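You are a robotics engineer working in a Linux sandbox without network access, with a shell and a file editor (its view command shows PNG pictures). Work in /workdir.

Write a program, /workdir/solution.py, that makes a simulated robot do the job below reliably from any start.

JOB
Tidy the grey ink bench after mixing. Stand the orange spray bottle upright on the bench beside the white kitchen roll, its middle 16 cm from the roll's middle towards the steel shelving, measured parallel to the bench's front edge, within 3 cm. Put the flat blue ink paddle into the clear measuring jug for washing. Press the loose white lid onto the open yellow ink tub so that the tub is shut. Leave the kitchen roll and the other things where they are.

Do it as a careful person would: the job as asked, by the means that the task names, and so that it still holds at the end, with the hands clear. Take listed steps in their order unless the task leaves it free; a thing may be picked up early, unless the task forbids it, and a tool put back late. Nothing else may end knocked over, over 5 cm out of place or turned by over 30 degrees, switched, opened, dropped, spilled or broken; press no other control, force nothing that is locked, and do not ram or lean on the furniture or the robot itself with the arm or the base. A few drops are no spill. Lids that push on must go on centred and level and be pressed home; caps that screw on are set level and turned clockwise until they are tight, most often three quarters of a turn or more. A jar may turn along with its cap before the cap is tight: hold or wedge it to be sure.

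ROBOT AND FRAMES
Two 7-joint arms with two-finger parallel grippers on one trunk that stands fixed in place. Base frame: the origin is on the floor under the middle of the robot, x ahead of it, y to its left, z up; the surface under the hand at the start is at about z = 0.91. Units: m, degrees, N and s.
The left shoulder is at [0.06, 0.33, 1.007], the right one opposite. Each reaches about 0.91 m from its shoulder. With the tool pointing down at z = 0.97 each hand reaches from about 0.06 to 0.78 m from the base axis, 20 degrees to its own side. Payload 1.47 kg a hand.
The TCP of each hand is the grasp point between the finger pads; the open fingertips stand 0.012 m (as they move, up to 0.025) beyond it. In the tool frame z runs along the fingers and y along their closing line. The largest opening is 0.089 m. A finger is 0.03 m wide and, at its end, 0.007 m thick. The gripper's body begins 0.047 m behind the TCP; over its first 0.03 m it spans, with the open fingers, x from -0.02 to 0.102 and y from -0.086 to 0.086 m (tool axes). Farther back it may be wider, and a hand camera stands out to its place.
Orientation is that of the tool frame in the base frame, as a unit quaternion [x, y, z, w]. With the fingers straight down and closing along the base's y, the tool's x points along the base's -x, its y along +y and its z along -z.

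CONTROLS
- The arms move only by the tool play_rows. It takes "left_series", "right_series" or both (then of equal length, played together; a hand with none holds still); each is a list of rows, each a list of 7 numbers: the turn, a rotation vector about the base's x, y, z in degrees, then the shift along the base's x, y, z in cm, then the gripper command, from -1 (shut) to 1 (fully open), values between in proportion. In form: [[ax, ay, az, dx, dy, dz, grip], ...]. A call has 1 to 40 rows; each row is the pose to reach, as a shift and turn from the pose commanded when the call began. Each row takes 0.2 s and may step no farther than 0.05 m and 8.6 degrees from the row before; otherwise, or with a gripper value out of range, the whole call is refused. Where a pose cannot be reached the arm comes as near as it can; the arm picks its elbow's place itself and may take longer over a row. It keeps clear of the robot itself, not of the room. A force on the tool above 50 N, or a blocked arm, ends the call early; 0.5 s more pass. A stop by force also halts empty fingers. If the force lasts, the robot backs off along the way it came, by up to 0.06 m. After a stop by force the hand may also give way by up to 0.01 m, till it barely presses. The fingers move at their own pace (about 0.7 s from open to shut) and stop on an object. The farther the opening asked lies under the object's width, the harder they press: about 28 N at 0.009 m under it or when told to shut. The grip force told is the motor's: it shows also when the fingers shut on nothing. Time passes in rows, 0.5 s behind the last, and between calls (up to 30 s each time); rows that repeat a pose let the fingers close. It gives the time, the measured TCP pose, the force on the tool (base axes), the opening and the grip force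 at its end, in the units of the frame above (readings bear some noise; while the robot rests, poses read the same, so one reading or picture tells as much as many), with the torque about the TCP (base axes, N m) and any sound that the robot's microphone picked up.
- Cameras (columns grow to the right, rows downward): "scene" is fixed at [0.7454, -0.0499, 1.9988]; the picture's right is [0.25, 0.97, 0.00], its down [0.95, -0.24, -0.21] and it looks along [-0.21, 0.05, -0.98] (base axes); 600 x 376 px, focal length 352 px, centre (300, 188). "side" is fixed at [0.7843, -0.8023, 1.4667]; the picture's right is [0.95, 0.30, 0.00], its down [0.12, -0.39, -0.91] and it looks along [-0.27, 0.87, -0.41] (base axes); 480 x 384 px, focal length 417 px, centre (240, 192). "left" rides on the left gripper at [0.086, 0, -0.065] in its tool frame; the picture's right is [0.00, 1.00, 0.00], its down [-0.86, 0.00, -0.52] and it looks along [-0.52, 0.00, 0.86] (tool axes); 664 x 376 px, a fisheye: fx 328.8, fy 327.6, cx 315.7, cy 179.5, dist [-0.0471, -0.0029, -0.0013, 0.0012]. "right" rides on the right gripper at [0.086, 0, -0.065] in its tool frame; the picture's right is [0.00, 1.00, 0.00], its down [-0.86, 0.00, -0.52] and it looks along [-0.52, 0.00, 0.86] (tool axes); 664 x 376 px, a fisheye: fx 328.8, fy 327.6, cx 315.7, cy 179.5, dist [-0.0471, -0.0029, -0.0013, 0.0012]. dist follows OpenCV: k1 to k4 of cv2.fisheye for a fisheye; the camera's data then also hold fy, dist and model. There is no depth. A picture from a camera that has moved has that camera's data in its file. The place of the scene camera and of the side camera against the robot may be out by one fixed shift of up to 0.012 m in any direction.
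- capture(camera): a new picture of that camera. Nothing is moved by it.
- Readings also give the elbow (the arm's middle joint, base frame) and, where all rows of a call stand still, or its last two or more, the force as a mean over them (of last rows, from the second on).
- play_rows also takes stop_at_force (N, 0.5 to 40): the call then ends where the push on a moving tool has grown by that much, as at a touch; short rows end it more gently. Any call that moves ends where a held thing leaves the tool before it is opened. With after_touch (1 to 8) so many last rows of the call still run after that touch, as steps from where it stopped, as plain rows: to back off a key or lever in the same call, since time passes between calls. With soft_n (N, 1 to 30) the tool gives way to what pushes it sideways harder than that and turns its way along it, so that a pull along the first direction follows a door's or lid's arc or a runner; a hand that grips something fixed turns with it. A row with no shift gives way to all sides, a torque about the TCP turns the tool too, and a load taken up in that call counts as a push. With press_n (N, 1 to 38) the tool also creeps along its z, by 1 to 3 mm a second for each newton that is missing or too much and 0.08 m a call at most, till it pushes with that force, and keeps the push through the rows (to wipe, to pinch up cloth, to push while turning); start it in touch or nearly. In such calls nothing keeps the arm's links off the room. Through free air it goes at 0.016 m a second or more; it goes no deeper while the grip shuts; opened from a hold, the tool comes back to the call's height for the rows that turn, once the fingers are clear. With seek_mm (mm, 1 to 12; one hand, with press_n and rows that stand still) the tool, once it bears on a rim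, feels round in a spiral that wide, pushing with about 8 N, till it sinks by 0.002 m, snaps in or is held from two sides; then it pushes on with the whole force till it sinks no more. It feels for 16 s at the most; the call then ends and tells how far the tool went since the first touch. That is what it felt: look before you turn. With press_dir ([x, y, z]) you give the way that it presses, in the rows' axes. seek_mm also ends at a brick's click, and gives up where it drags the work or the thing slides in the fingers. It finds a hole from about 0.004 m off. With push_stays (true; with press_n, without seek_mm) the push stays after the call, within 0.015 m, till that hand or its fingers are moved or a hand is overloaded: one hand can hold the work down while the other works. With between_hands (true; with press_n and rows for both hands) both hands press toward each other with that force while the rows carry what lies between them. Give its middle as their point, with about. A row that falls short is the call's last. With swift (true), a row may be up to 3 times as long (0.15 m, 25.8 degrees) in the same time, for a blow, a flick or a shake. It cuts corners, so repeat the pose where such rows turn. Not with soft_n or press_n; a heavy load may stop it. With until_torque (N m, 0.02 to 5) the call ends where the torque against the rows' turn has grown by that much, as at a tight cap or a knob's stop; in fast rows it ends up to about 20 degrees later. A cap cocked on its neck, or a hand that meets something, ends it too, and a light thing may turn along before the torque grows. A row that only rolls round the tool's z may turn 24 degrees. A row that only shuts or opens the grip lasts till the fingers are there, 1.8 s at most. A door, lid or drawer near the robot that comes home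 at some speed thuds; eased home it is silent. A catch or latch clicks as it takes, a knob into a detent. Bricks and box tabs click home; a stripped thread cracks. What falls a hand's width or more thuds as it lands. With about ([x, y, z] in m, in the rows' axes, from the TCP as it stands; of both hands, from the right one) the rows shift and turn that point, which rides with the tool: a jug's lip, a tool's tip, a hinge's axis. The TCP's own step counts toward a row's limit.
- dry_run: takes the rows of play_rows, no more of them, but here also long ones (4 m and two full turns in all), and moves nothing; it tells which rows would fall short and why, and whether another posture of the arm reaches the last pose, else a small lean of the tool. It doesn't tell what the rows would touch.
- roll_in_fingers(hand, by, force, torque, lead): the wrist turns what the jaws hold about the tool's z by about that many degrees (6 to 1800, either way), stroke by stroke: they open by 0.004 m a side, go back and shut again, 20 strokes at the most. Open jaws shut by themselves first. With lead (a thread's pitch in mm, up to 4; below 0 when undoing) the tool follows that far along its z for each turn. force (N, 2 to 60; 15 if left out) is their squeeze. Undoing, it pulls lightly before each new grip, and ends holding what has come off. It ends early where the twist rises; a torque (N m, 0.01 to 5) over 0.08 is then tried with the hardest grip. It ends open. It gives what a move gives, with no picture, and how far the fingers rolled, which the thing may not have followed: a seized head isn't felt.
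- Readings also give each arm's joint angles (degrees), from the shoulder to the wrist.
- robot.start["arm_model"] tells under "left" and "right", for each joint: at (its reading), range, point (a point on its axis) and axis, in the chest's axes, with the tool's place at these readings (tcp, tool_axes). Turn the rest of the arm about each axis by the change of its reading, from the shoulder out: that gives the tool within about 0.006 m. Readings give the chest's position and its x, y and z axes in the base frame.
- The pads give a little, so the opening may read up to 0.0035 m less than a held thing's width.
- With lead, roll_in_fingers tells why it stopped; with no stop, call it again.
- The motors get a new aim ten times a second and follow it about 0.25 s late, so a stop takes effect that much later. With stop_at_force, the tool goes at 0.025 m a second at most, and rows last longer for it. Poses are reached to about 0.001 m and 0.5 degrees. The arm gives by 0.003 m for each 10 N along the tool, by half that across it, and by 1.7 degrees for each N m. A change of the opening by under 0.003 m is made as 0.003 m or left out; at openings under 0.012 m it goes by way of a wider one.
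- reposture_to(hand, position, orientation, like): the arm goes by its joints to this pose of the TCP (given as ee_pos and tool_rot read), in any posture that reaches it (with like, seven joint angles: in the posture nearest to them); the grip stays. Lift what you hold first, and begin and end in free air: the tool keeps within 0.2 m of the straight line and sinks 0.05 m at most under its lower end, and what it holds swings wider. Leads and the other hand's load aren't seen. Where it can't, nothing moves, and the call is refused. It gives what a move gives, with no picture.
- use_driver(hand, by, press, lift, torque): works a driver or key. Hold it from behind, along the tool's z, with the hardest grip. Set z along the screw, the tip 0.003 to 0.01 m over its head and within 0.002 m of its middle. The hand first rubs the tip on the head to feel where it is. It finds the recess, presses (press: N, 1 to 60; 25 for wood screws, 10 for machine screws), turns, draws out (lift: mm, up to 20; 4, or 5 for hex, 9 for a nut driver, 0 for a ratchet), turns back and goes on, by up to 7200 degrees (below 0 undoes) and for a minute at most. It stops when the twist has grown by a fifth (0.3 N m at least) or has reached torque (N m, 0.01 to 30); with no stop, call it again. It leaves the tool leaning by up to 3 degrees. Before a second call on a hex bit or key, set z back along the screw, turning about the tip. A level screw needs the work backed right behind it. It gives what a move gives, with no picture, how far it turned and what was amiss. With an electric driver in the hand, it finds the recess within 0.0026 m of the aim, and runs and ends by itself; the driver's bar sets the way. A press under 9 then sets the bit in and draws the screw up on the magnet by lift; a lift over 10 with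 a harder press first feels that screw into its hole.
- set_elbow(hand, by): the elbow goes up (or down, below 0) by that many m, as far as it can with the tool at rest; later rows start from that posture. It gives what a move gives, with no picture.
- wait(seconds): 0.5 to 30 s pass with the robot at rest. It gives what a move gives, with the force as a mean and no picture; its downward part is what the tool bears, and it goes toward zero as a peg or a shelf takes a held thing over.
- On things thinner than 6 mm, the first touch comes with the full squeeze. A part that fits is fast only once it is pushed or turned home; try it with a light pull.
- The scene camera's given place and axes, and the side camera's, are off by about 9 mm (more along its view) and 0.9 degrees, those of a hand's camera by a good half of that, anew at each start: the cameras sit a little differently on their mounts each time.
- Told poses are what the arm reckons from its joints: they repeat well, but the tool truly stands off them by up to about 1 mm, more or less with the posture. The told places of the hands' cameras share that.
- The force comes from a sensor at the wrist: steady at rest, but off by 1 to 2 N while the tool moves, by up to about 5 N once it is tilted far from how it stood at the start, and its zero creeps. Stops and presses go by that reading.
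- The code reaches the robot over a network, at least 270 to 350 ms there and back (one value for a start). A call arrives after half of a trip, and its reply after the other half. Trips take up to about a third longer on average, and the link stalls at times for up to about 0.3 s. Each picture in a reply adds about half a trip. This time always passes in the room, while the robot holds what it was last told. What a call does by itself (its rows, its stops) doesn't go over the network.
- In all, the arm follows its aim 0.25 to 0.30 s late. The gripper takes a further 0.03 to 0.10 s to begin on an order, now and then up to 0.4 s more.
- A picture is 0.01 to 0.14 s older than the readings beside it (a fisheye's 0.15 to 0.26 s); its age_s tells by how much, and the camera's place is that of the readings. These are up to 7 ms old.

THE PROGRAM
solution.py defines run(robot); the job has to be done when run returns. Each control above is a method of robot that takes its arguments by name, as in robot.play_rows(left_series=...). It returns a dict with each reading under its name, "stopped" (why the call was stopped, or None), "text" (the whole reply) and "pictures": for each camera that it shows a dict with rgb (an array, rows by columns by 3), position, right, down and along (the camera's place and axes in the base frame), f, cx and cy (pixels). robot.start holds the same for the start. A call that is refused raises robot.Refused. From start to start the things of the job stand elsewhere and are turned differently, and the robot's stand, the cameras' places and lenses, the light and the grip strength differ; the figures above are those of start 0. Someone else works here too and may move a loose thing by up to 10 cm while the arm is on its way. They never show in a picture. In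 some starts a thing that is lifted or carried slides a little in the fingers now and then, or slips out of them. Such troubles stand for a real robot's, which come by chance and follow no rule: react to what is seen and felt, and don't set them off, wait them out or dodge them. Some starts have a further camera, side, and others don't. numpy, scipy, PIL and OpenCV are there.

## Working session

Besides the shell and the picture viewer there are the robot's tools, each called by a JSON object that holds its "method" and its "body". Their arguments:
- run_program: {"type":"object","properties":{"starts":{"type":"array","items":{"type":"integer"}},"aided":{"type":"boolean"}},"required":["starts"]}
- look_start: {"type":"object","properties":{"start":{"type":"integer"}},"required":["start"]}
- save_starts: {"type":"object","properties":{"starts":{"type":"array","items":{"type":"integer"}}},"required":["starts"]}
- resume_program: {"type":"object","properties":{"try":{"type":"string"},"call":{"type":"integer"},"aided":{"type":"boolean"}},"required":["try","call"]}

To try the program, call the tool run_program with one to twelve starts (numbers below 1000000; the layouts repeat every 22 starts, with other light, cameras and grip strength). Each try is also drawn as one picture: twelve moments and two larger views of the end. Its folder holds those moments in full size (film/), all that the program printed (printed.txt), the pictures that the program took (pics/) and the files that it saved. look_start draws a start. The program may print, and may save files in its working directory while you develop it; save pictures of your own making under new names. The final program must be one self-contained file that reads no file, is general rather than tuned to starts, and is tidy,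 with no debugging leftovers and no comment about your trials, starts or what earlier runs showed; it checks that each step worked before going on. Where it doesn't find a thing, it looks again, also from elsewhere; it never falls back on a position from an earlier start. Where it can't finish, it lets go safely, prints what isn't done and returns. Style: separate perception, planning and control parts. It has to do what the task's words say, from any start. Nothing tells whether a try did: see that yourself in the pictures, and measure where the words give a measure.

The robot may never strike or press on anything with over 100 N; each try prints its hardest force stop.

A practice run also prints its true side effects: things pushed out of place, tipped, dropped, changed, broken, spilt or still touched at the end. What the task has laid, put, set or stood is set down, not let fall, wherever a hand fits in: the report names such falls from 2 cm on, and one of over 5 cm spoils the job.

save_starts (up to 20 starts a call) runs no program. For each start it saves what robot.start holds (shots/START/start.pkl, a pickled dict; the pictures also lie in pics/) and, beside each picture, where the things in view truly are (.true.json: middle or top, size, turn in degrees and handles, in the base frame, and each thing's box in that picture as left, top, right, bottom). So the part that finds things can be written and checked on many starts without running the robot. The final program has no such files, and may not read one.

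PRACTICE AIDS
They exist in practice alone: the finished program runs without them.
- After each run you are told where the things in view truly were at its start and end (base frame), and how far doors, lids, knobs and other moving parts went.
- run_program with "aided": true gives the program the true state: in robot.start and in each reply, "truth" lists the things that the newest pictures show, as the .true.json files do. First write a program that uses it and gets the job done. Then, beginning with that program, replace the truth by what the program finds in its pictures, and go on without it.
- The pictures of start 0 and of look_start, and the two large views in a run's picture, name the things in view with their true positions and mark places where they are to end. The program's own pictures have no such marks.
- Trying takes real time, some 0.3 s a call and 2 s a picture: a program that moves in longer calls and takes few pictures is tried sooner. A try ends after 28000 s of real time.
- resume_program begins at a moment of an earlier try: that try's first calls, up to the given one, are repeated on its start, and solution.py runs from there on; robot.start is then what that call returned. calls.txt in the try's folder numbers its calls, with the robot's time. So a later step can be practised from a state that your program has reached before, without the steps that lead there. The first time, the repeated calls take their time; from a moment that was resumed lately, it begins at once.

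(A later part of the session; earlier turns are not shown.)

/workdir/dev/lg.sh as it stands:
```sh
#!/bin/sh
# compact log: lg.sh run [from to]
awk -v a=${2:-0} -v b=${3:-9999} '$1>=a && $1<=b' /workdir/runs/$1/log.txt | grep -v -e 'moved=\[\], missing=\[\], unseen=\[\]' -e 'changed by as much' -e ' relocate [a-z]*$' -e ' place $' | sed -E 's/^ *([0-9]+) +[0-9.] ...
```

```bash
cd /workdir; cat src/p1c_eyes.py src/p3a_state.py
```

```text
# ----- Keeping the scene up to date -----

SURE = {"bottle": 0.55, "paddle": 0.65, "brush": 0.5,
        "tub": 0.5, "roll": 0.5, "lid": 0.5, "jug": 0.18}


def displacement(name, before, after):
    """How far a thing has moved: its middle if it is round, else the root mean square."""
    if name in RINGS:
        return norm(place_of(after - before))
    corners = SHAPES[name].corners
    return np.sqrt(np.mean(norm(transform(after, corners) - transform(before, corners)) ** 2, -1))


def has_moved(name, before, after):
    return displacement(name, before, after) > (0.015 if name == "brush" else 0.011)


class Review(NamedTuple):
    """The things that have moved, those missing from their places and those out of sight."""
    moved: list
    missing: list
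    unseen: list


class Eyes:
    """Takes pictures and writes what they show into the scene."""

    def __init__(self, driver, scene):
        self.driver, self.scene = driver, scene
        self.cameras = tuple(driver.robot.start["pictures"])
        self.fixed = tuple(camera for camera in self.cameras if camera not in HANDS)
        self.mounts = {}
        self.random = np.random.default_rng(0)

    def view(self, camera, picture):
        centres, radii = zip(*(self.driver.balls(hand) for hand in HANDS))
        return View(camera, picture, (np.vstack(centres), np.concatenate(radii)),
                    self.mounts.get(camera, np.eye(4)), self.scene.things.get("jug"))

    def look(self, *cameras):
        return [self.view(camera, self.driver.picture(camera))
                for camera in cameras or self.cameras]

    def past_load(self, views):
        """The views, as far as the carried thing is not in the way."""
        name = self.scene.carried
        if name not in self.scene.things:
            return views
        return [view.without(SHAPES[name], self.scene.things[name]) for view in views]

    def learn_room(self, views):
        self.mounts = calibrate(views)
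        self.scene.front, self.scene.wall, self.scene.end = find_bench(views)

    def search(self, views, name, near=None):
        """Look for a thing all over the bench, or within reach of a place."""
        if name not in RINGS:
            return find_coloured(views, name, self.scene, self.random)
        area = SEARCH_AREA if near is None else around(place_of(near), 0.13)
        finds = [find_round(views, name, self.scene, area)]
        if name == "lid":
            if "tub" in self.scene.things:
                area = around(place_of(self.scene.things["tub"]), 0.13)
            finds.append(find_round(views, name, self.scene, area, LID_SEAT + 0.003))
        return max(finds, key=lambda find: find[1])

    def find(self, views, names):
        """Search afresh for these things; those not found are struck from the scene."""
        things, views = self.scene.things, self.past_load(views)
        for name in names:
            things.pop(name, None)
        for name in names:
            found, certainty = self.search(views, name)
            if certainty > SURE[name]:
                things[name] = found
        self.scene.infer_tub()

    def check(self, views, name, known):
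        if name in RINGS:
            return fit_rings(views, RINGS[name], known)
        return fit_resting(views, name, known, 0.01, 0.1)

    def review(self, views, names):
        """Follow up these things in the views, and tell what has become of them."""
        things, views = self.scene.things, self.past_load(views)
        moved, missing, unseen = [], [], []
        for name in names:
            if name == "tub" and self.scene.covered():
                continue
            found, certainty = self.check(views, name, things[name])
            if certainty is None:
                unseen.append(name)
                continue
            if certainty < 1.2 * SURE[name]:
                elsewhere, better = self.search(views, name, things[name])
                if better > 1.4 * certainty:
                    found, certainty = elsewhere, better
            if certainty < SURE[name]:
                missing.append(name)
            elif has_moved(name, things[name], found):
                things[name] = found
                moved.append(name)
        self.scene.infer_tub()
        return Review(moved, missing, unseen)

    def measure(self, views, name):
        """Refine where a resting thing is from close views. Tells whether they show it
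        at about its place; None if they leave that open."""
        known, views = self.scene.things[name], self.past_load(views)
        if name in RINGS:
            found, certainty = fit_rings(views, RINGS[name], known, reach=0.012)
        else:
            found, certainty = fit_resting(views, name, known, 0.004, 0.03)
        if certainty is None:
            return None
        if certainty > SURE[name]:
            self.scene.things[name] = found
            self.scene.infer_tub()
        if certainty < 0.6 * SURE[name] or has_moved(name, known, found):
            return False
        return True if certainty > SURE[name] else None

    def grasp_seen(self, views, hand, name, grasp):
        """The tool's pose in the frame of what it holds, as the views show it. Between
        the pads a thing can only slide along them and swing about the closing line."""
        tool, freedom = self.driver.pose(hand), ((0.008, 0.002, 0.008), (0.03, 0.15, 0.03))
        filled = filling(views, name, self.random)

        def fit(guess):
            found, certainty = fit_outline(views, name, guess, freedom, tool)
            seen = inverse(found) @ tool
            if certainty is None or room_in_hand(name, seen, self.driver.opening(hand)) < -0.005:
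                return 0.0, 0.0, grasp
            return certainty + 0.5 * filled(found), certainty, seen

        merit, certainty, seen = fit(tool @ inverse(grasp))
        guesses = tool @ pose(axes=about(Y, np.array([-24, -12, 12, 24]) * DEG)) @ inverse(grasp)
        if certainty < 1.2 * SURE[name]:
            downward = -tool[2, :3]
            slips = pose(self.random.normal(0.015 * downward, 0.02, (3000, 3)) * (1, 0, 1),
                         about(Y, self.random.normal(0, 25 * DEG, 3000)))
            slipped = tool @ slips @ inverse(grasp)
            guesses = np.concatenate([guesses, slipped[np.argsort(-filled(slipped))[:6]]])
        other = max(map(fit, guesses), key=lambda result: result[0])
        if other[0] > merit + 0.1:
            _, certainty, seen = other
        return seen if certainty > SURE[name] else grasp


# =============================================================================
# Control: the robot's readings and its motions
# =============================================================================

GIVE = 0.0004        # how far the hands close in on the lid for each newton that is missing
YIELD = 0.0003       # how far an arm gives way along the tool for each newton
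SQUEEZE = 17.0       # the force with which both hands clamp the lid


class Driver:
    """Plays tool paths on the robot and keeps its latest readings."""

    def __init__(self, robot):
        self.robot, self.reply = robot, robot.start
        self.arms = {hand: Arm(hand, robot.start) for hand in HANDS}
        self.asked = {hand: OPEN for hand in HANDS}
        self.zeros = {hand: np.zeros(3) for hand in HANDS}
        self.span = WIDE    # how far from the middle of a clamped lid the hands are told to be
        self.snaps = 0      # how often a snap has been heard

    def pose(self, hand):
        axes = Rotation.from_quat(self.reply[f"{hand}_tool_rot"]).as_matrix()
        return pose(self.reply[f"{hand}_ee_pos"], axes)

    def joints(self, hand):
        return np.array(self.reply[f"{hand}_joint angles"]) * DEG

    def opening(self, hand):
        return self.reply[f"{hand}_gripper_width"]

    def has_lost(self, hand, width):
        """Whether a hand has lost its grip on a part of that width."""
        return self.opening(hand) < 0.75 * width or "left the tool" in (self.reply["stopped"] or "")

    def force(self, hand):
        """The force on a tool, beyond what it read when last tared."""
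        return self.reply.get(f"{hand}_mean force", self.reply[f"{hand}_force"]) - self.zeros[hand]

    def balls(self, hand):
        centres, radii = self.arms[hand].balls(self.joints(hand)[None], self.opening(hand))
        return centres[0], radii

    def picture(self, camera):
        return self.robot.capture(camera=camera)["pictures"][camera]

    def settle(self):
        self.reply = self.robot.wait(seconds=0.5)

    def tare(self):
        self.settle()
        self.zeros = {hand: self.zeros[hand] + self.force(hand) for hand in HANDS}

    def rows(self, hand, start, path):
        turns = rotation_vector(axes_of(path) @ axes_of(start).T) / DEG
        shifts = (place_of(path) - place_of(start)) * 100
        grips = np.full(len(path), 2 * self.asked[hand] / OPEN - 1)
        return np.c_[turns, shifts, grips].tolist()

    @staticmethod
    def subdivided(paths, pace):
        """The hands' paths with poses put in between, so that no row is too long."""
        counts = 1
        for path in paths.values():
            moves = inverse(path[:-1]) @ path[1:]
            size = np.maximum(norm(place_of(moves)) / 0.04,
                              norm(rotation_vector(axes_of(moves))) / (7.5 * DEG))
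            counts = np.maximum(counts, np.ceil(size / pace).astype(int))
        return {hand: np.concatenate([path[:1], *map(line, path[:-1], path[1:], counts)])
                for hand, path in paths.items()}

    def play(self, paths, pace=1.0, starts=None, **options):
        """Move the hands along their paths; tells whether they got to the end. The
        starts are the poses last commanded, where a load keeps the tools from them."""
        starts = starts or {hand: self.pose(hand) for hand in paths}
        paths = self.subdivided({hand: np.concatenate([starts[hand][None], path.reshape(-1, 4, 4)])
                                 for hand, path in paths.items()}, pace)
        steps = np.arange(1, len(next(iter(paths.values()))))
        for part in np.array_split(steps, -(-len(steps) // 40)):
            series = {f"{hand}_series": self.rows(hand, path[part[0] - 1], path[part])
                      for hand, path in paths.items()}
            try:
                self.reply = self.robot.play_rows(**series, **options)
            except self.robot.Refused as refusal:
                raise Setback(f"a move was refused: {refusal}") from refusal
            self.snaps += "snap" in str(self.reply.get("heard"))
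            if self.reply["stopped"] or any("out of reach" in key for key in self.reply):
                return False
        return True

    def move(self, paths, pace=1.0, **options):
        if not self.play(paths, pace, **options):
            raise Setback(f"a move was cut short: {self.reply['stopped'] or 'out of reach'}")

    def grip(self, hand, opening):
        if opening != self.asked[hand]:
            self.asked[hand] = opening
            self.play({hand: self.pose(hand)})

    def touch(self, hand, expected, force=3.0, beyond=0.015):
        """Lower the tool until it meets something at about the expected pose; tells
        whether it did."""
        start = self.pose(hand)
        near = shifted(expected, min(0.006, start[2, 3] - expected[2, 3]) * Z)
        if self.play({hand: near}, 0.12, stop_at_force=2 * force):
            self.play({hand: shifted(expected, -beyond * Z)}, 0.03, stop_at_force=force)
        return "force" in (self.reply["stopped"] or "")

    def press(self, hand, force, slide=0 * Z):
        """Push along the fingers, moving on sideways if asked."""
        steps = 6 + int(norm(slide) / 0.004)
        start = self.pose(hand)
        self.play({hand: line(start, shifted(start, slide), steps)}, press_n=force)

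    def squeeze(self):
        """The force with which the hands press on what is between them."""
        outward = unit(place_of(self.pose("left") - self.pose("right")))
        return outward @ (self.force("left") - self.force("right")) / 2

    def borne(self):
        """The force with which both tools together are pushed upwards."""
        return sum(self.force(hand)[2] for hand in HANDS)

    def clamped(self):
        """The pose of a lid between the hands, and how far the hands are from its middle."""
        left, right = (place_of(self.pose(hand)) for hand in HANDS)
        return (pose((left + right) / 2 - CLAMP_HEIGHT * Z, axes_from(Z, left - right)),
                norm(left - right) / 2)

    def carry(self, goal, pace=0.5, span=None):
        """Move both hands as if they took a lid straight to a goal; tells whether they got
        there. They end at that span, or else at the one that should give the right squeeze."""
        lid, radius = self.clamped()
        yielded = (radius - self.span) * lid[:3, 0]
        starts = {hand: shifted(self.pose(hand), -SIDE[hand] * yielded
                                - YIELD * self.force(hand)[2] * Z) for hand in HANDS}
        self.span = span or self.span - np.clip(GIVE * (SQUEEZE - self.squeeze()), -0.0025, 0.0025)
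        lids = line(lid, goal, 1 + int(norm(goal[:2, 0] - lid[:2, 0]) / 0.1))
        paths = {hand: clamp_pose(hand, lids, self.span) for hand in HANDS}
        arrived = self.play(paths, pace, starts)
        if self.reply["stopped"]:
            self.span = self.clamped()[1]
        return arrived
```

```bash
cd /workdir; sh dev/lg.sh 044_start101 60 160 | grep -v -e ' carry ' -e ' m .* True' | cut -c1-200
```

```text
67 pick bottle
67  plan left c9.3 (.085 .000 .003) tilt-15.0 cam+1 
76  m bottle None 0.45 (.702 .190 .942) yaw98 el-5 err[-0.6,-3.5,0.2] 
77  grip left .0791 
81 seen bottle (.083 -.000 .003) tilt-15.8 cam+1 was (.085 -.000 .003) tilt-15.2 cam+1 cert 0.58 err[-0.8,-2.1,0.1] w.0791 tt 95 
85  seen bottle (.084 -.000 .004) tilt-14.3 cam+1 was (.083 -.000 .003) tilt-15.8 cam+1 cert 0.71 err[-0.9,-1.2,0.5] w.0791 tt 77 
89  seen bottle (.083 -.001 .002) tilt-16.3 cam+1 was (.084 -.000 .004) tilt-14.3 cam+1 cert None err[-0.4,-0.7,-0.7] w.0791 tt 35 
90     ! play_rows {'stopped': 'stopped in row 5 (left hand): the held thing left the tool
90  place SETBACK a move was cut short: stopped in row 5 (left hand): the held thing left the tool
98 find bottle MISSING 
98 tour 
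118 find bottle err[-2.9,0.8,-0.8] 
122 pick bottle
122  plan SETBACK neither hand can take the bottle
122  pick SETBACK neither hand can take the bottle
124  review Review(moved=[],missing=[bottle],unseen=[]) {bot: 0.5} 
133 pick bottle
133  plan left c19.1 (.142 -.006 -.015) tilt20.0 cam+1 
144  grip left .0336 
148  relocate SETBACK there is no free way for the left hand
148 pick bottle
148  pick SETBACK there is no free way for the left hand
151  review Review(moved=[],missing=[bottle],unseen=[]) {bot: 0.54} 
160 pick bottle
160  plan left c26.4 (.085 .000 .000) tilt30.0 cam+1 
```

```bash
cd /workdir; sed -n 88,150p runs/044_start101/calls.txt | cut -c1-170; cat dev/runlib.py | head -80
```

```text
88 225.5 s capture
89 225.9 s capture
90 228.6 s play_rows
91 229.8 s wait
92 231.3 s play_rows
93 235.2 s play_rows
94 242.5 s play_rows
95 242.8 s capture
96 243.2 s capture
97 243.7 s capture
98 244.1 s capture
99 251.2 s play_rows
100 256.7 s play_rows
101 257.0 s capture
102 257.4 s capture
103 263.0 s play_rows
104 268.4 s play_rows
105 268.7 s capture
106 269.1 s capture
107 274.7 s play_rows
108 280.9 s play_rows
109 281.2 s capture
110 281.7 s capture
111 287.5 s play_rows
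112 292.9 s play_rows
113 293.2 s capture
114 293.6 s capture
115 299.2 s play_rows
116 304.6 s play_rows
117 304.9 s capture
118 305.4 s capture
119 311.4 s capture
120 311.9 s capture
121 312.3 s capture
122 312.8 s capture
123 323.1 s capture
124 323.6 s capture
125 330.4 s play_rows
126 330.6 s capture
127 336.6 s play_rows
128 336.9 s capture
129 343.4 s play_rows
130 343.7 s capture
131 344.2 s capture
132 344.6 s capture
133 345.1 s capture
134 357.1 s play_rows
135 364.5 s play_rows
136 364.7 s capture
137 365.2 s capture
138 365.6 s capture
139 366.1 s capture
140 368.9 s play_rows
141 369.2 s capture
142 371.6 s play_rows
143 371.9 s capture
144 373.6 s play_rows
145 374.7 s play_rows
146 379.6 s play_rows
147 381.6 s play_rows
148 385.2 s play_rows
149 392.5 s play_rows
150 392.8 s capture
from data import *
class Run:
    def __init__(s,name):
        s.f='/workdir/runs/'+name; s.D=pickle.load(open(s.f+'/dev.pkl','rb')); s.V=s.D['views']
        files=[p for p in sorted(glob.glob(s.f+'/pics/*.png'),key=lambda p:int(os.path.basename(p).split('_')[0])) if not os.path.basename(p).startswith('000')]
        k=0
        for v in s.V:
            if v['n']==0: v['file']=s.f+'/pics/000_%s.png'%v['camera']
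            else: v['file']=files[k]; k+=1; assert v['camera'] in v['file']
        r=R(); r.start=dict(s.D['start'],pictures={v['camera']:None for v in s.V}); s.d=Driver(r); s.sc=Scene(); s.sc.front,s.sc.wall,s.sc.end=s.D['room']
    def at(s,*ns): return [v for v in s.V if v['n'] in ns]
    def view(s,v):
        s.d.reply=v['reply']; p=dict(v['picture'],rgb=cv2.imread(v['file'])[...,::-1])
        w=View(v['camera'],p,allballs(s.d),s.D['mounts'].get(v['camera'],np.eye(4)),v['things'].get('jug')); w.rec=v; w.n=v['n']; return w
    def views(s,*ns): return [s.view(v) for v in s.at(*ns)]
    def load(s,n):
        v=[v for v in s.V if v['n']<=n][-1]; s.d.reply=v['reply']; s.sc.things=dict(v['things'])
        s.pl=Planner(s.d,s.sc); s.eyes=Eyes(s.d,s.sc); s.eyes.mounts=s.D['mounts']; return v
def draw(v,name,W,col=(0,255,0),im=None):
    im=v.rgb.copy() if im is None else im
    if name in RINGS: pts=np.vstack([circle(60)*r+h*Z for r,h in RINGS[name]])
    else: pts=rim_points(v,SHAPES[name],W)
    if len(pts):
        for p in v.project(transform(W,pts)): cv2.circle(im,(int(round(p[0])),int(round(p[1]))),1,col,-1)
    return im
if __name__=='__main__':
    ims=[]
    for a in sys.argv[2:]:
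        r,ns=a.split(':'); r=Run(r)
        for v in r.at(*map(int,ns.split(','))):
            im=cv2.imread(v['file'])[...,::-1].copy(); cv2.putText(im,'%d %s'%(v['n'],v['camera']),(5,15),0,0.5,(255,255,0),1); ims.append(im)
    sheet(ims,int(sys.argv[1]))
```

```bash
cd /workdir; cat src/p2a_paths.py src/p2b_places.py
```

```text
# =============================================================================
# Planning: paths, grasps and places, rated on a model of the whole robot
# =============================================================================

BLOCKED = 1000.0
TRAITS = 15
STRAIGHT = -9.0 * np.eye(TRAITS)[9]    # the traits of a path without any arch
WRIST = 0.247    # how far the wrist lies behind the TCP
EASY_POSTURE = np.array([0, -46, 0, 115, 0, 69, 0]) * DEG


def reaching(position, tilt, yaw=0.0):
    """Tool pose with the fingers raised forward from straight down, camera on top."""
    return pose(position, about(Z, yaw) @ about(Y, -tilt) @ axes_from(-Z, X))


def ready_pose(hand):
    return reaching((0.40, 0.33 * SIDE[hand], 1.31), 42 * DEG)


def aside_pose(hand):
    return reaching((0.30, 0.45 * SIDE[hand], 1.36), 50 * DEG, -20 * DEG * SIDE[hand])


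def blend(start, end, share, long_way=False):
    """Orientations (n, k, 3, 3) between two: the tool's axis swings over by the
    shortest way while the tool twists about it, the short or the long way round."""
    normal = np.cross(start[..., 2], end[..., 2])
    angle = np.arctan2(norm(normal), (start[..., 2] * end[..., 2]).sum(-1))
    swing = unit(normal) * angle[..., None]
    rest = (rotation(swing) @ start).swapaxes(-1, -2) @ end
    twist = np.arctan2(rest[..., 1, 0], rest[..., 0, 0])
    twist = twist - 2 * np.pi * np.sign(twist) * long_way
    swung = rotation(swing[..., None, :] * share[..., None]) @ start[..., None, :, :]
    return swung @ about(Z, twist[..., None] * share)


def line(start, end, steps=4, long_way=False):
    """Straight paths (..., steps, 4, 4) that begin one step after the start."""
    share = np.arange(1, steps + 1) / steps
    first, last = place_of(start)[..., None, :], place_of(end)[..., None, :]
    return pose(first + (last - first) * share[:, None],
                blend(axes_of(start), axes_of(end), share, long_way))


def curves(start, ends, traits, steps=22):
    """An arched path from the start to each of the ends. Its shape follows from a row of
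    TRAITS numbers, which are meant to be drawn from a normal distribution."""
    bulges, bow, shares = np.split(traits, (6, 9), 1)
    spread, early, late, begin, finish, way_round = ndtr(shares).T[..., None]
    time = np.arange(1, steps + 1) / steps
    share = (time + (1 - np.cos(np.pi * time)) / 2)[:, None] / 2
    first, last = place_of(start), place_of(ends)
    inner = [first + (last - first) * along + spread * (0.12 * Z + 0.11 * bulge) for along, bulge
             in ((0.4 * early, bulges[:, :3]), (0.2 + 0.75 * late, bulges[:, 3:]))]
    weights = (1 - share) ** (3, 2, 1, 0) * share ** (0, 1, 2, 3) * (1, 3, 3, 1)
    places = weights @ np.stack([np.broadcast_to(first, last.shape), *inner, last], 1)
    begin, finish = 0.35 * spread * begin, 0.35 * spread * finish
    turned = np.clip((share.T - begin) / (1 - begin - finish), 0, 1)
    axes = blend(axes_of(start), axes_of(ends), turned, way_round[:, 0] < 0.3)
    return pose(places, rotation((0.3 * spread * bow)[:, None] * np.sin(np.pi * share)) @ axes)


class Leg(NamedTuple):
    """A stretch of motion, as alternative tool paths (n, k, 4, 4)."""
    paths: np.ndarray
    opening: float
    skip: tuple = ()          # things that are no obstacle to it
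    load: np.ndarray = None   # balls round what is carried, in the tool frame
    low: bool = False         # the fingers are meant to come down to the bench
    alone: bool = False       # the other arm will not stand where it is now


class Stance(NamedTuple):
    """How an arm stands."""
    tool: np.ndarray
    joints: np.ndarray
    opening: float


class Route(NamedTuple):
    """A path, which of the ends it leads to, its cost and the joints when all is done."""
    path: np.ndarray
    index: int
    cost: float
    joints: np.ndarray


class Planner:
    """Finds motions for one arm at a time, given the scene and the robot's state."""

    def __init__(self, state, scene):
        self.state, self.scene, self.arms = state, scene, state.arms
        self.random = np.random.default_rng(0)

    def body(self, hand, joints, leg):
        """Centres (n, k, m, 3) and radii of the balls round the arm and its load."""
        centres, radii = self.arms[hand].balls(joints.reshape(-1, 7), leg.opening)
        centres = centres.reshape(joints.shape[:2] + (-1, 3))
        if leg.load is not None:
            centres = np.concatenate([centres, transform(leg.paths, leg.load[:, :3])], 2)
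            radii = np.r_[radii, leg.load[:, 3]]
        return centres, radii

    def gaps(self, centres, radii, leg, other_arm):
        """The room (n, k) round a body at each step of its paths."""
        first_link = len(hand_balls(0))
        gaps = self.scene.distance(centres, leg.skip)
        above = centres[..., 2] - BENCH
        above[..., first_link:first_link + 2] = 1.0
        if leg.low:
            fingers = above[..., :FINGER_BALLS]
            fingers[fingers > radii[:FINGER_BALLS] - 0.001] = 1.0
        gaps = np.minimum(np.minimum(gaps, above), norm(centres[..., :2]) - 0.06) - radii
        gaps = gaps.min(-1)
        if other_arm is not None:
            other, sizes = other_arm
            for i in range(FINGER_BALLS - 4, len(sizes)):
                apart = norm(centres - other[..., i, None, :]) - radii - sizes[i]
                gaps = np.minimum(gaps, apart.min(-1) - 0.005)
        return gaps

    def margin(self, hand, joints):
        """How far joint paths keep from the limits and from a stretched or folded elbow."""
        low, high = self.arms[hand].limits
        margin = np.minimum(joints - low, high - joints)
        margin[..., 3] = np.minimum(joints[..., 3] - 15 * DEG, 162 * DEG - joints[..., 3])
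        return np.maximum(margin.min((1, 2)), 0)

    def strain(self, hand, start, joints, misses):
        """Cost of joint paths: their length, and nearness to limits and singularities."""
        margin = self.margin(hand, joints)
        start = np.broadcast_to(start, joints[:, 0].shape)[:, None]
        steps = np.diff(joints, axis=1, prepend=start)
        straight_wrist = np.exp(-(joints[..., 5] / (12 * DEG)) ** 2).mean(1)
        twisted = (joints[:, -1, [2, 4]] ** 2).sum(1)
        cost = (0.08 * norm(steps).sum(1) + 0.3 * (steps ** 2).sum(2).max(1) + 0.1 * twisted
                + straight_wrist + np.exp(-margin / (8 * DEG)))
        return cost + BLOCKED * ((misses.max(1) > 0.002) | (margin < 3 * DEG))

    def rate(self, hand, start, leg, least=0.0):
        """End postures and costs of a leg's paths; less room than least blocks one."""
        joints, misses = self.arms[hand].follow(start, leg.paths)
        cost = self.strain(hand, start, joints, misses)
        able = cost < BLOCKED
        if able.any():
            leg = leg._replace(paths=leg.paths[able])
            centres, radii = self.body(hand, joints[able], leg)
            other = None if leg.alone else self.state.balls(OTHER[hand])
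            gaps = self.gaps(centres, radii, leg, other)
            tight = np.exp(-np.maximum(gaps, 0) / 0.012)
            cost[able] += 1.5 * (tight.max(1) + tight.mean(1)) + 8 * tight.max(1) ** 4
            cost[able] += BLOCKED * (gaps.min(1) < least)
            if leg.load is not None:
                cost[able] += self.hazard(centres[:, :, -len(leg.load):], leg)
        return joints[:, -1], cost

    def hazard(self, load, leg):
        """Cost of carrying things high, over other things, over the ink or off the bench,
        and of sweeping them closely past anything."""
        height = load[..., 2].min(2) - BENCH
        outside = np.maximum(0.05 - self.scene.inset(load.mean(2)), 0)
        below = load * (1, 1, 0) + (BENCH + 0.03) * Z
        room = (self.scene.distance(below, leg.skip) - leg.load[:, 3]).min(2)
        cost = 8 * height + 100 * height ** 2 + 40 * outside + 10 * expit((0.005 - room) / 0.008)
        if "tub" in self.scene.things:
            from_ink = norm((load - place_of(self.scene.things["tub"]))[..., :2]).min(2)
            cost += 40 * np.maximum(TUB_RADIUS + 0.03 - from_ink, 0)
        lasting = np.maximum(norm(np.gradient(place_of(leg.paths), axis=1)) / 0.02, 1)
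        passing = (self.scene.distance(load, leg.skip) - leg.load[:, 3]
                   - 0.3 * norm(np.gradient(load, axis=1))).min(2)
        return (cost * lasting + 60 * expit(-passing / 0.007)).mean(1)

    def plausible(self, hand, tools, opening, skip=()):
        """Which tool poses are roughly in reach and leave the gripper itself free."""
        balls = hand_balls(opening)
        wrists = place_of(backed(tools, WRIST))
        able = (norm(wrists - self.arms[hand].shoulder) < 0.73) & (wrists[:, 2] > BENCH + 0.04)
        leg = Leg(tools[able, None], opening, skip, low=True)
        able[able] = self.gaps(transform(leg.paths, balls[:, :3]), balls[:, 3], leg, None)[:, 0] > 0
        return able

    def postures(self, hand, tools):
        """The joints with which the arm would come to tool poses, after swinging towards
        them. The tool twists the long way round where the wrist would run out of turn."""
        arm = self.arms[hand]
        x, y, _ = (place_of(backed(tools, WRIST)) - arm.shoulder).T
        swung = EASY_POSTURE + np.outer(np.arctan2(y, x), np.eye(7)[0])
        starts = pose(*(part[:, 7] for part in arm.frames(swung)))
        joints = arm.follow(swung, line(starts, tools, 7))[0][:, -1]
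        wound = np.abs(joints[:, 6]) > arm.limits[1, 6] - 5 * DEG
        if wound.any():
            paths = line(starts[wound], tools[wound], 9, long_way=True)
            joints[wound] = arm.follow(swung[wound], paths)[0][:, -1]
        return joints

    def stance(self, hand):
        return Stance(self.state.pose(hand), self.state.joints(hand), self.state.opening(hand))

    def room_at(self, hand, stance, leg):
        leg = leg._replace(paths=stance.tool[None, None])
        centres, radii = self.body(hand, stance.joints[None, None], leg)
        return self.gaps(centres, radii, leg, self.state.balls(OTHER[hand])).min()

    def route(self, hand, ends, skip=(), load=None, then=(), costs=0.0, tries=160,
              stance=None, homing=0.0, polish=0, direct=False):
        """The best path through free air to one of the ends, from a stance or from where
        the arm is. The legs in then, which hold one path for each end, must be possible
        after it. Homing is how much it matters that the arm ends in an easy posture, and
        polish how many times the best paths are varied in search of better ones. If direct,
        any straight path is better than a curved one."""
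        ends, stance = ends.reshape(-1, 4, 4), stance or self.stance(hand)
        leg = Leg(None, stance.opening, skip, load)
        least = min(self.room_at(hand, stance, leg) - 0.002, 0.003)

        def best_of(chosen, traits):
            paths = curves(stance.tool, ends[chosen], traits)
            joints, cost = self.rate(hand, stance.joints, leg._replace(paths=paths), least)
            cost += np.broadcast_to(costs, len(ends))[chosen] + homing * norm(joints - EASY_POSTURE)
            for later in then:
                later = later._replace(paths=later.paths.reshape(len(ends), -1, 4, 4)[chosen])
                joints, more = self.rate(hand, joints, later)
                cost += more
            order = np.argsort(cost)[:8]
            route = Route(*(part[order[0]] for part in (paths, chosen, cost, joints)))
            return route, chosen[order], traits[order]

        if direct:
            route = best_of(np.arange(len(ends)), np.tile(STRAIGHT, (len(ends), 1)))[0]
            if route.cost < BLOCKED:
                return route
        for count in (tries, 3 * tries) if len(ends) else ():
            route, chosen, traits = best_of(np.arange(count) % len(ends),
                                            self.random.normal(size=(count, TRAITS)))
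            if route.cost < BLOCKED:
                for _ in range(polish):
                    sizes = np.linspace(0, 0.8, 16)[:, None, None]
                    traits = traits + sizes * self.random.normal(size=(16, *traits.shape))
                    route, chosen, traits = best_of(np.tile(chosen, 16), np.vstack(traits))
                return route
        raise Setback(f"there is no free way for the {hand} hand")

    def viewpoint(self, hand, target, distance, slant):
        """A path to where the hand's camera has a free look at a target, from about
        that distance; slant is how far from straight above it may well look."""
        count = 120
        lean = self.random.normal(0, slant, (count, 3)) * (1, 1, 0)
        eyes = target + unit(Z + lean) * distance * self.random.uniform(0.9, 1.5, (count, 1))
        rightward = about(Z, self.random.uniform(-4, 1, count)) @ X
        cameras = pose(eyes, axes_from(target - eyes, rightward))
        tools = cameras @ pose(axes=about(X, -0.12)) @ inverse(CAMERA_IN_TOOL)
        centres, radii = self.state.balls(OTHER[hand])
        sight = np.linspace(eyes, target, 12)[:-2]
        hidden = (norm(sight[..., None, :] - centres) - radii).min((0, 2)) < 0.03
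        hidden |= self.scene.distance(sight[:-2]).min(0) < 0.0
        costs = 0.5 * norm(lean) / slant + 2 * norm(eyes - target) / distance + 5 * hidden
        return self.route(hand, tools, costs=costs, tries=3 * count)


# ----- Picking and placing with one hand -----

BACK_OFF = 0.07
LIFT = 0.04 * Z
APPROACH_OPENING = {"bottle": OPEN, "paddle": 0.052, "brush": 0.056, "neck": 0.042}
NECK, NECK_WIDTH = 0.148 * X, 0.032    # in the bottle's frame; the pads may meet its collar
BOTTLE_FROM_ROLL = np.array([0.0, -0.16, 0.0])
# Closing line, distance from the foot, depth and cost. The bottle balances at 0.085 m.
BOTTLE_GRIPS = ((Z, 0.085, -0.012, 0.0), (Y, 0.085, 0.003, 0.35), (Y, 0.085, 0.0, 0.5),
                (Y, 0.085, -0.005, 3.5), (Y, 0.073, -0.002, 8.0))
# Places (x, z) in a handle's middle, and how far beyond them the fingertips go.
HANDLE_GRIPS = {"paddle": [(x, 0.0, 0.0043) for x in (-0.098, -0.082, -0.02)],
                "brush": [(-0.005, 0.073, 0.018)]}


class Options(NamedTuple):
    """Alternative poses, each with a cost and the offset from which it is approached."""
    poses: np.ndarray
    costs: np.ndarray
    rises: np.ndarray

    def take(self, index):
        return Options(*(part[index] for part in self))

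    def best(self, count, extra=0.0):
        """The cheapest few that stay possible with these extra costs, which are added."""
        costs = self.costs + extra
        order = np.argsort(costs)[:count]
        return self._replace(costs=costs).take(order[costs[order] < BLOCKED])


def options(poses, costs=0.0, rise=LIFT):
    poses = np.reshape(poses, (-1, 4, 4))
    return Options(poses, np.zeros(len(poses)) + costs, np.tile(rise, (len(poses), 1)))


def joined(groups):
    return Options(*map(np.concatenate, zip(*groups)))


def grasp_axes(across, tilt, face, roll):
< truncated lines 303-315 >
...ilt, face, roll)))
                costs.append(0.5 * tilt ** 2 + cost)
        else:
            for x, z, depth in HANDLE_GRIPS[name]:
                tip = x * X + (z + face * (depth - 0.015 * abs(np.sin(tilt)))) * Z
                grasps.append(backed(pose(tip, grasp_axes(Y, tilt, face, roll)),
                                     fingertip_reach(HANDLE_WIDTH)))
                costs.append(1.2 * tilt ** 2 - 3 * x)
    grasps = options(grasps, costs)
    room = room_in_hand(name, grasps.poses, APPROACH_OPENING[name])
    return grasps.best(len(room), np.exp(-np.maximum(room, 0) / 0.004) + BLOCKED * (room < 0.002))


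def neck_grasps():
    """Tool poses in the bottle's frame at which the fingertips can take its neck."""
    tilts, leans, rolls = np.array([*itertools.product(
        np.arange(-30, 31, 10) * DEG, np.arange(0, 360, 7.5) * DEG, (-1, 1))]).T
    axes = about(X, leans) @ grasp_axes(Y, tilts[:, None], 1, rolls[:, None])
    grasps = backed(pose(NECK, axes), fingertip_reach(NECK_WIDTH) - 0.008)
    return options(grasps, tilts ** 2)


def part_at(name, grasp):
    return "neck" if name == "bottle" and grasp[0, 3] > 0.12 else name


def held_width(name, grasp):
    """The opening that a grasp on a thing should give."""
    return {"bottle": np.hypot(BOTTLE_WIDTH * grasp[1, 1], BOTTLE_DEPTH * grasp[2, 1]),
            "neck": NECK_WIDTH}.get(part_at(name, grasp), HANDLE_WIDTH)


def room_for(name, poses, scene, skip=()):
    balls = LOAD_BALLS[name]
    return (scene.distance(transform(poses, balls[:, :3]), (name, *skip)) - balls[:, 3]).min(-1)


def crowding(room, scale):
    return 3 * np.exp(-np.maximum(room, 0) / scale) + BLOCKED * (room < 0.002)


def lifts_of(name, scene):
    """The least lifts that free a thing from its neighbours, straight up or a little to a
    side; those that lead away from the neighbours are the cheaper."""
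    here, sides = scene.things[name], np.vstack([0 * X, 0.014 * circle(6)])
    lifts = LIFT + sides[:, None] + np.outer(np.arange(0, 0.11, 0.015), Z)
    room = room_for(name, shifted(here, lifts), scene)
    lifts = lifts[np.arange(len(sides)), np.minimum(room, 0.004).argmax(1)]
    nearness = expit(-room_for(name, shifted(here, sides), scene) / 0.01)
    return Options(np.tile(here, (len(sides), 1, 1)), 30 * norm(lifts) + 3 * nearness, lifts)


def bottle_goal(scene):
    return place_of(scene.things["roll"]) + BOTTLE_FROM_ROLL


def goals_of(name, scene):
    """The poses in which a thing counts as put away."""
    headings = about(Z, np.arange(0, 360, 15) * DEG)
    if name == "bottle":
        offsets = np.repeat(np.vstack([0 * X, 0.011 * circle(4)]), len(headings), 0)
        upright = np.tile(headings, (5, 1, 1)) @ axes_of(RESTS[name][-1])
        poses = pose(bottle_goal(scene) + offsets, upright) @ pose(-SHAPES[name].middle[1] / 2 * Y)
        room = room_for(name, poses, scene)
        return options(poses, 150 * norm(offsets) + crowding(room, 0.006), 0.05 * Z).best(120)
    if name == "brush":
        offsets = np.vstack([0 * X, 0.012 * circle(8)])
        poses = shifted(scene.brush_home, offsets)
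        return options(poses, 50 * norm(offsets) + crowding(room_for(name, poses, scene), 0.01))
    lean = pose(axes=about(Y, 63 * DEG)) @ FACES
    tips = pose(place_of(scene.things["jug"]), headings) @ pose((0.026, 0, JUG_FLOOR + 0.001))
    poses = (tips[:, None] @ lean @ pose(-PADDLE_HALF * X)).reshape(-1, 4, 4)
    costs = crowding(room_for(name, poses, scene, skip=("jug",)), 0.01)
    if "tub" in scene.things:
        handle_ends = place_of(poses @ pose(-PADDLE_HALF * X))
        apart = norm((handle_ends - place_of(scene.things["tub"]))[:, :2])
        costs += 25 * np.maximum(0.24 - apart, 0)
    return options(poses, costs, (JUG_HEIGHT + 0.03) * Z).best(48)


def free_spots(name, scene, places, headings, random):
    """The poses in which a thing can lie free at some of the places, headed those ways."""
    poses = (on_bench(*places.T[:2], headings) @ pose(-SHAPES[name].middle[0] * X)
             @ random.choice(LYING[name], len(places)))
    inset = scene.inset(transform(poses, LOAD_BALLS[name][:, :3])).min(1) - 0.03
    room = np.minimum(room_for(name, poses, scene), inset)
    free = np.flatnonzero(room > 0.01)[:500]
    return options(poses[free], crowding(room[free], 0.015))


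def spots_for(name, scene, random, count=30000):
    """Places all over the bench where a thing can be laid down in between."""
    places = grid(((scene.front, 0.74), (-0.32, 0.5)), 0.008, BENCH).reshape(-1, 3)
    places = random.choice(places[scene.distance(places + 0.005 * Z, (name,)) > 0.03], count)
    spots = free_spots(name, scene, places, random.uniform(-np.pi, np.pi, count), random)
    here = scene.things[name]
    detour = norm(SHAPES[name].middle_at(spots.poses) - place_of(here))
    crossing = np.mean(room_for(name, line(here, spots.poses, 8), scene) < 0, axis=1)
    return spots._replace(costs=spots.costs + 2 * detour + 3 * crossing)


class Transfer(NamedTuple):
    """With which hand and grasp a thing is taken, the path to it and where it may go."""
    cost: float
    hand: str
    grasp: np.ndarray
    lift: np.ndarray
    path: np.ndarray
    destinations: tuple    # groups of places; for a drag, the one pose in which it ends


class Transfers:
    """Chooses hand, grasp and destination for a thing. Where no grasp serves both for
    picking it up and for its goal, it goes by way of a spot where it is taken anew."""

    RELAY_COST = 7.0

    def __init__(self, planner):
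        self.planner, self.scene = planner, planner.scene
        self.failures = []    # thing, hand and grasp of each try that came to nothing

    def legs(self, name, tools, rises):
        """The straight ways out of grasping poses: back along the fingers, and up."""
        skip = (name,)
        return [Leg(np.concatenate([tools[:, None], line(tools, ends, 3)], 1),
                    APPROACH_OPENING[name], skip, low=True)
                for ends in (backed(tools, BACK_OFF), shifted(tools, rises))]

    def visits(self, hand, name, grasps, places):
        """Costs (grasps, places) of the hand holding the thing at each of the places."""
        tools = (places.poses[None] @ grasps.poses[:, None]).reshape(-1, 4, 4)
        rises = np.tile(places.rises, (len(grasps.poses), 1))
        costs = np.full(len(tools), BLOCKED)
        likely = self.planner.plausible(hand, tools, APPROACH_OPENING[name], (name,))
        if likely.any():
            joints = self.planner.postures(hand, tools[likely])
            costs[likely] = sum(self.planner.rate(hand, joints, leg._replace(alone=True))[1]
                                for leg in self.legs(name, tools[likely], rises[likely])) / 2
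            costs[costs >= BLOCKED / 2] = BLOCKED
        return costs.reshape(len(grasps.poses), len(places.poses))

    def cheapest_visits(self, hand, name, grasps, places):
        """For each grasp, the cost of the best of the places."""
        return (self.visits(hand, name, grasps, places) + places.costs).min(1, initial=BLOCKED)

    def destinations(self, name):
        """The goals, the spots from which one more transfer reaches a goal, and any other
        spots, each with the cost of what is then still to do."""
        goals, grasps = goals_of(name, self.scene), grasps_of(name)
        spots = spots_for(name, self.scene, self.planner.random)
        onward = np.full(len(spots.poses), BLOCKED)
        for hand in HANDS:
            last = grasps.best(24, self.cheapest_visits(hand, name, grasps, goals))
            leaving = self.visits(hand, name, last, spots) + last.costs[:, None]
            onward = np.minimum(onward, leaving.min(0, initial=BLOCKED))
        remote = 40 * np.abs(SHAPES[name].middle_at(spots.poses)[:, 0] - 0.5)
        return (goals, spots.best(200, onward + self.RELAY_COST),
                spots.best(100, remote + 3 * self.RELAY_COST))

    def refuges(self, name, origin, count=3000):
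        """Destinations for a poorly held thing, rated by how far it has to move and turn."""
        here, random = self.scene.things[name], self.planner.random
        places = random.normal(SHAPES[name].middle_at(here), 0.08, (count, 3))
        headings = np.arctan2(here[1, 0], here[0, 0]) + 0.3 * random.standard_cauchy(count)
        spots = joined([options(origin), free_spots(name, self.scene, places, headings, random)])
        heights = np.clip(here[2, 3] - spots.poses[:, 2, 3], 0.01, LIFT[2])
        refuges = joined([spots._replace(rises=np.outer(heights, Z)), goals_of(name, self.scene)])
        return (refuges.best(count, 60 * displacement(name, here, refuges.poses)),)

    def grasps(self, name, hand):
        """The grasps on a thing, those dearer that are like one that has failed."""
        grasps = grasps_of(name)
        alike = [norm(rotation_vector(axes_of(inverse(failed) @ grasps.poses))) < 12 * DEG
                 for *which, failed in self.failures if which == [name, hand]]
        return grasps._replace(costs=grasps.costs + 2 * np.sum(alike, 0))

    def picks(self, name, destinations):
        """Promising hands, grasps and lifts for the thing where it is now, with their costs."""
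        here, choices = lifts_of(name, self.scene), []
        places = joined(destinations)
        for hand in HANDS:
            grasps = self.grasps(name, hand)
            lifting = self.visits(hand, name, grasps, here) + here.costs
            usable = grasps._replace(rises=here.rises[lifting.argmin(1)]).best(40, lifting.min(1))
            for grasp, cost, lift in zip(*usable):
                onward = self.cheapest_visits(hand, name, options(grasp), places)[0]
                choices.append((cost + onward, hand, grasp, lift, cost))
        choices.sort(key=lambda choice: choice[0])
        return [choice for cost, *choice in choices[:24] if cost < BLOCKED]

    def plan(self, name):
        """The best transfer among those that were thought through to their end. A bottle
        that no hand can lift is dragged."""
        destinations, transfers = self.destinations(name), []
        for hand, grasp, lift, cost in self.picks(name, destinations):
            if len(transfers) < 6:
                with suppress(Setback):
                    way, lifted = self.way_to_pick(hand, name, grasp, lift)
                    onward, _ = self.way_to_place(hand, name, grasp, destinations, lifted)
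                    cost += way.cost + onward.cost
                    transfers.append(Transfer(cost, hand, grasp, lift, way.path, destinations))
        if not transfers and name == "bottle":
            return self.plan_drag()
        if not transfers:
            raise Setback(f"neither hand can take the {name}")
        return min(transfers, key=lambda transfer: transfer.cost)

    def drag_ends(self):
        """Places to which the bottle can be dragged, rated by how well it is taken there."""
        here, random = self.scene.things["bottle"], self.planner.random
        neck = pose(transform(here, NECK[None])[0])
        moves = pose(random.uniform(-0.15, 0.15, (2000, 3)) * (1, 1, 0),
                     about(Z, random.normal(0, 12 * DEG, 2000)))
        ends = neck @ moves @ inverse(neck) @ here
        room = room_for("bottle", line(here, ends, 10), self.scene)
        free = room.min(1) >= min(room_for("bottle", here, self.scene), 0.005)
        inside = self.scene.inset(SHAPES["bottle"].middle_at(ends)) > 0.14
        ends = options(ends, crowding(room[:, -1], 0.015) + 10 * norm(place_of(moves)))
        ends, grasps = ends.best(150, BLOCKED * ~(free & inside)), grasps_of("bottle")
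        taking = np.min([self.visits(hand, "bottle", grasps, ends) for hand in HANDS], 0)
        return ends.best(6, (taking + grasps.costs[:, None]).min(0))

    def plan_drag(self):
        """The best way to drag the bottle by its neck to a handier place."""
        here, opening = self.scene.things["bottle"], APPROACH_OPENING["neck"]
        ends, necks, drags = self.drag_ends(), neck_grasps(), []
        for hand in HANDS:
            usable = self.planner.plausible(hand, here @ necks.poses, opening)
            which, where = np.nonzero(np.outer(usable, ends.costs))
            first, last = here @ necks.poses[which], ends.poses[where] @ necks.poses[which]
            legs = [Leg(line(backed(first, BACK_OFF), first), opening, low=True)] + [
                Leg(paths, opening, ("bottle",), low=True)
                for paths in (line(first, last), line(last, backed(last, BACK_OFF)))]
            with suppress(Setback):
                way = self.planner.route(
                    hand, backed(first, BACK_OFF), then=legs, tries=400, polish=2,
                    costs=necks.costs[which] + ends.costs[where],
                    stance=self.planner.stance(hand)._replace(opening=opening))
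                drags.append(Transfer(way.cost, hand, necks.poses[which[way.index]], 0.002 * Z,
                                      way.path, ends.poses[where[way.index]]))
        if not drags:
            raise Setback("neither hand can take the bottle")
        return min(drags, key=lambda drag: drag.cost)

    def way_to_pick(self, hand, name, grasp, lift):
        """The route to just before a grasp, and the arm's stance once the thing is lifted."""
        tool = self.scene.things[name] @ grasp
        back, up = self.legs(name, tool[None], lift)
        stance = self.planner.stance(hand)._replace(opening=APPROACH_OPENING[name])
        way = self.planner.route(hand, back.paths[:, -1], stance=stance,
                                 then=(back._replace(paths=back.paths[:, ::-1]), up))
        return way, Stance(up.paths[0, -1], way.joints, held_width(name, grasp))

    def way_to_place(self, hand, name, grasp, destinations, stance=None, direct=False):
        """The route with the thing to above a place, and that place. The destinations
        are groups of places, the better kinds first."""
        balls = LOAD_BALLS[name]
        load = np.c_[seen_from(grasp, balls[:, :3]), balls[:, 3]]
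        ways = []
        for places in destinations:
            places = places.best(10, self.visits(hand, name, options(grasp), places)[0])
            if len(places.poses) and not any(way.cost < 3 * places.costs[0] for way, _ in ways):
                back, up = self.legs(name, places.poses @ grasp, places.rises)
                with suppress(Setback):
                    way = self.planner.route(hand, up.paths[:, -1], (name,), load, tries=300,
                                             then=(up._replace(paths=up.paths[:, ::-1]), back),
                                             costs=2 * places.costs, stance=stance,
                                             polish=1 if stance else 5, direct=direct)
                    ways.append((way, places.poses[way.index]))
        if not ways:
            raise Setback(f"there is nowhere to put the {name} as it is held")
        return min(ways, key=lambda choice: choice[0].cost)
```

```bash
cd /workdir/dev; python runlib.py 3 044_start101:95,96,97,98,119,120,121,122,123,124,126,128; grep -n "truly\|side eff" ../runs/044_start101/*.txt | cut -c1-300 | head
```

```text
(no output)
```

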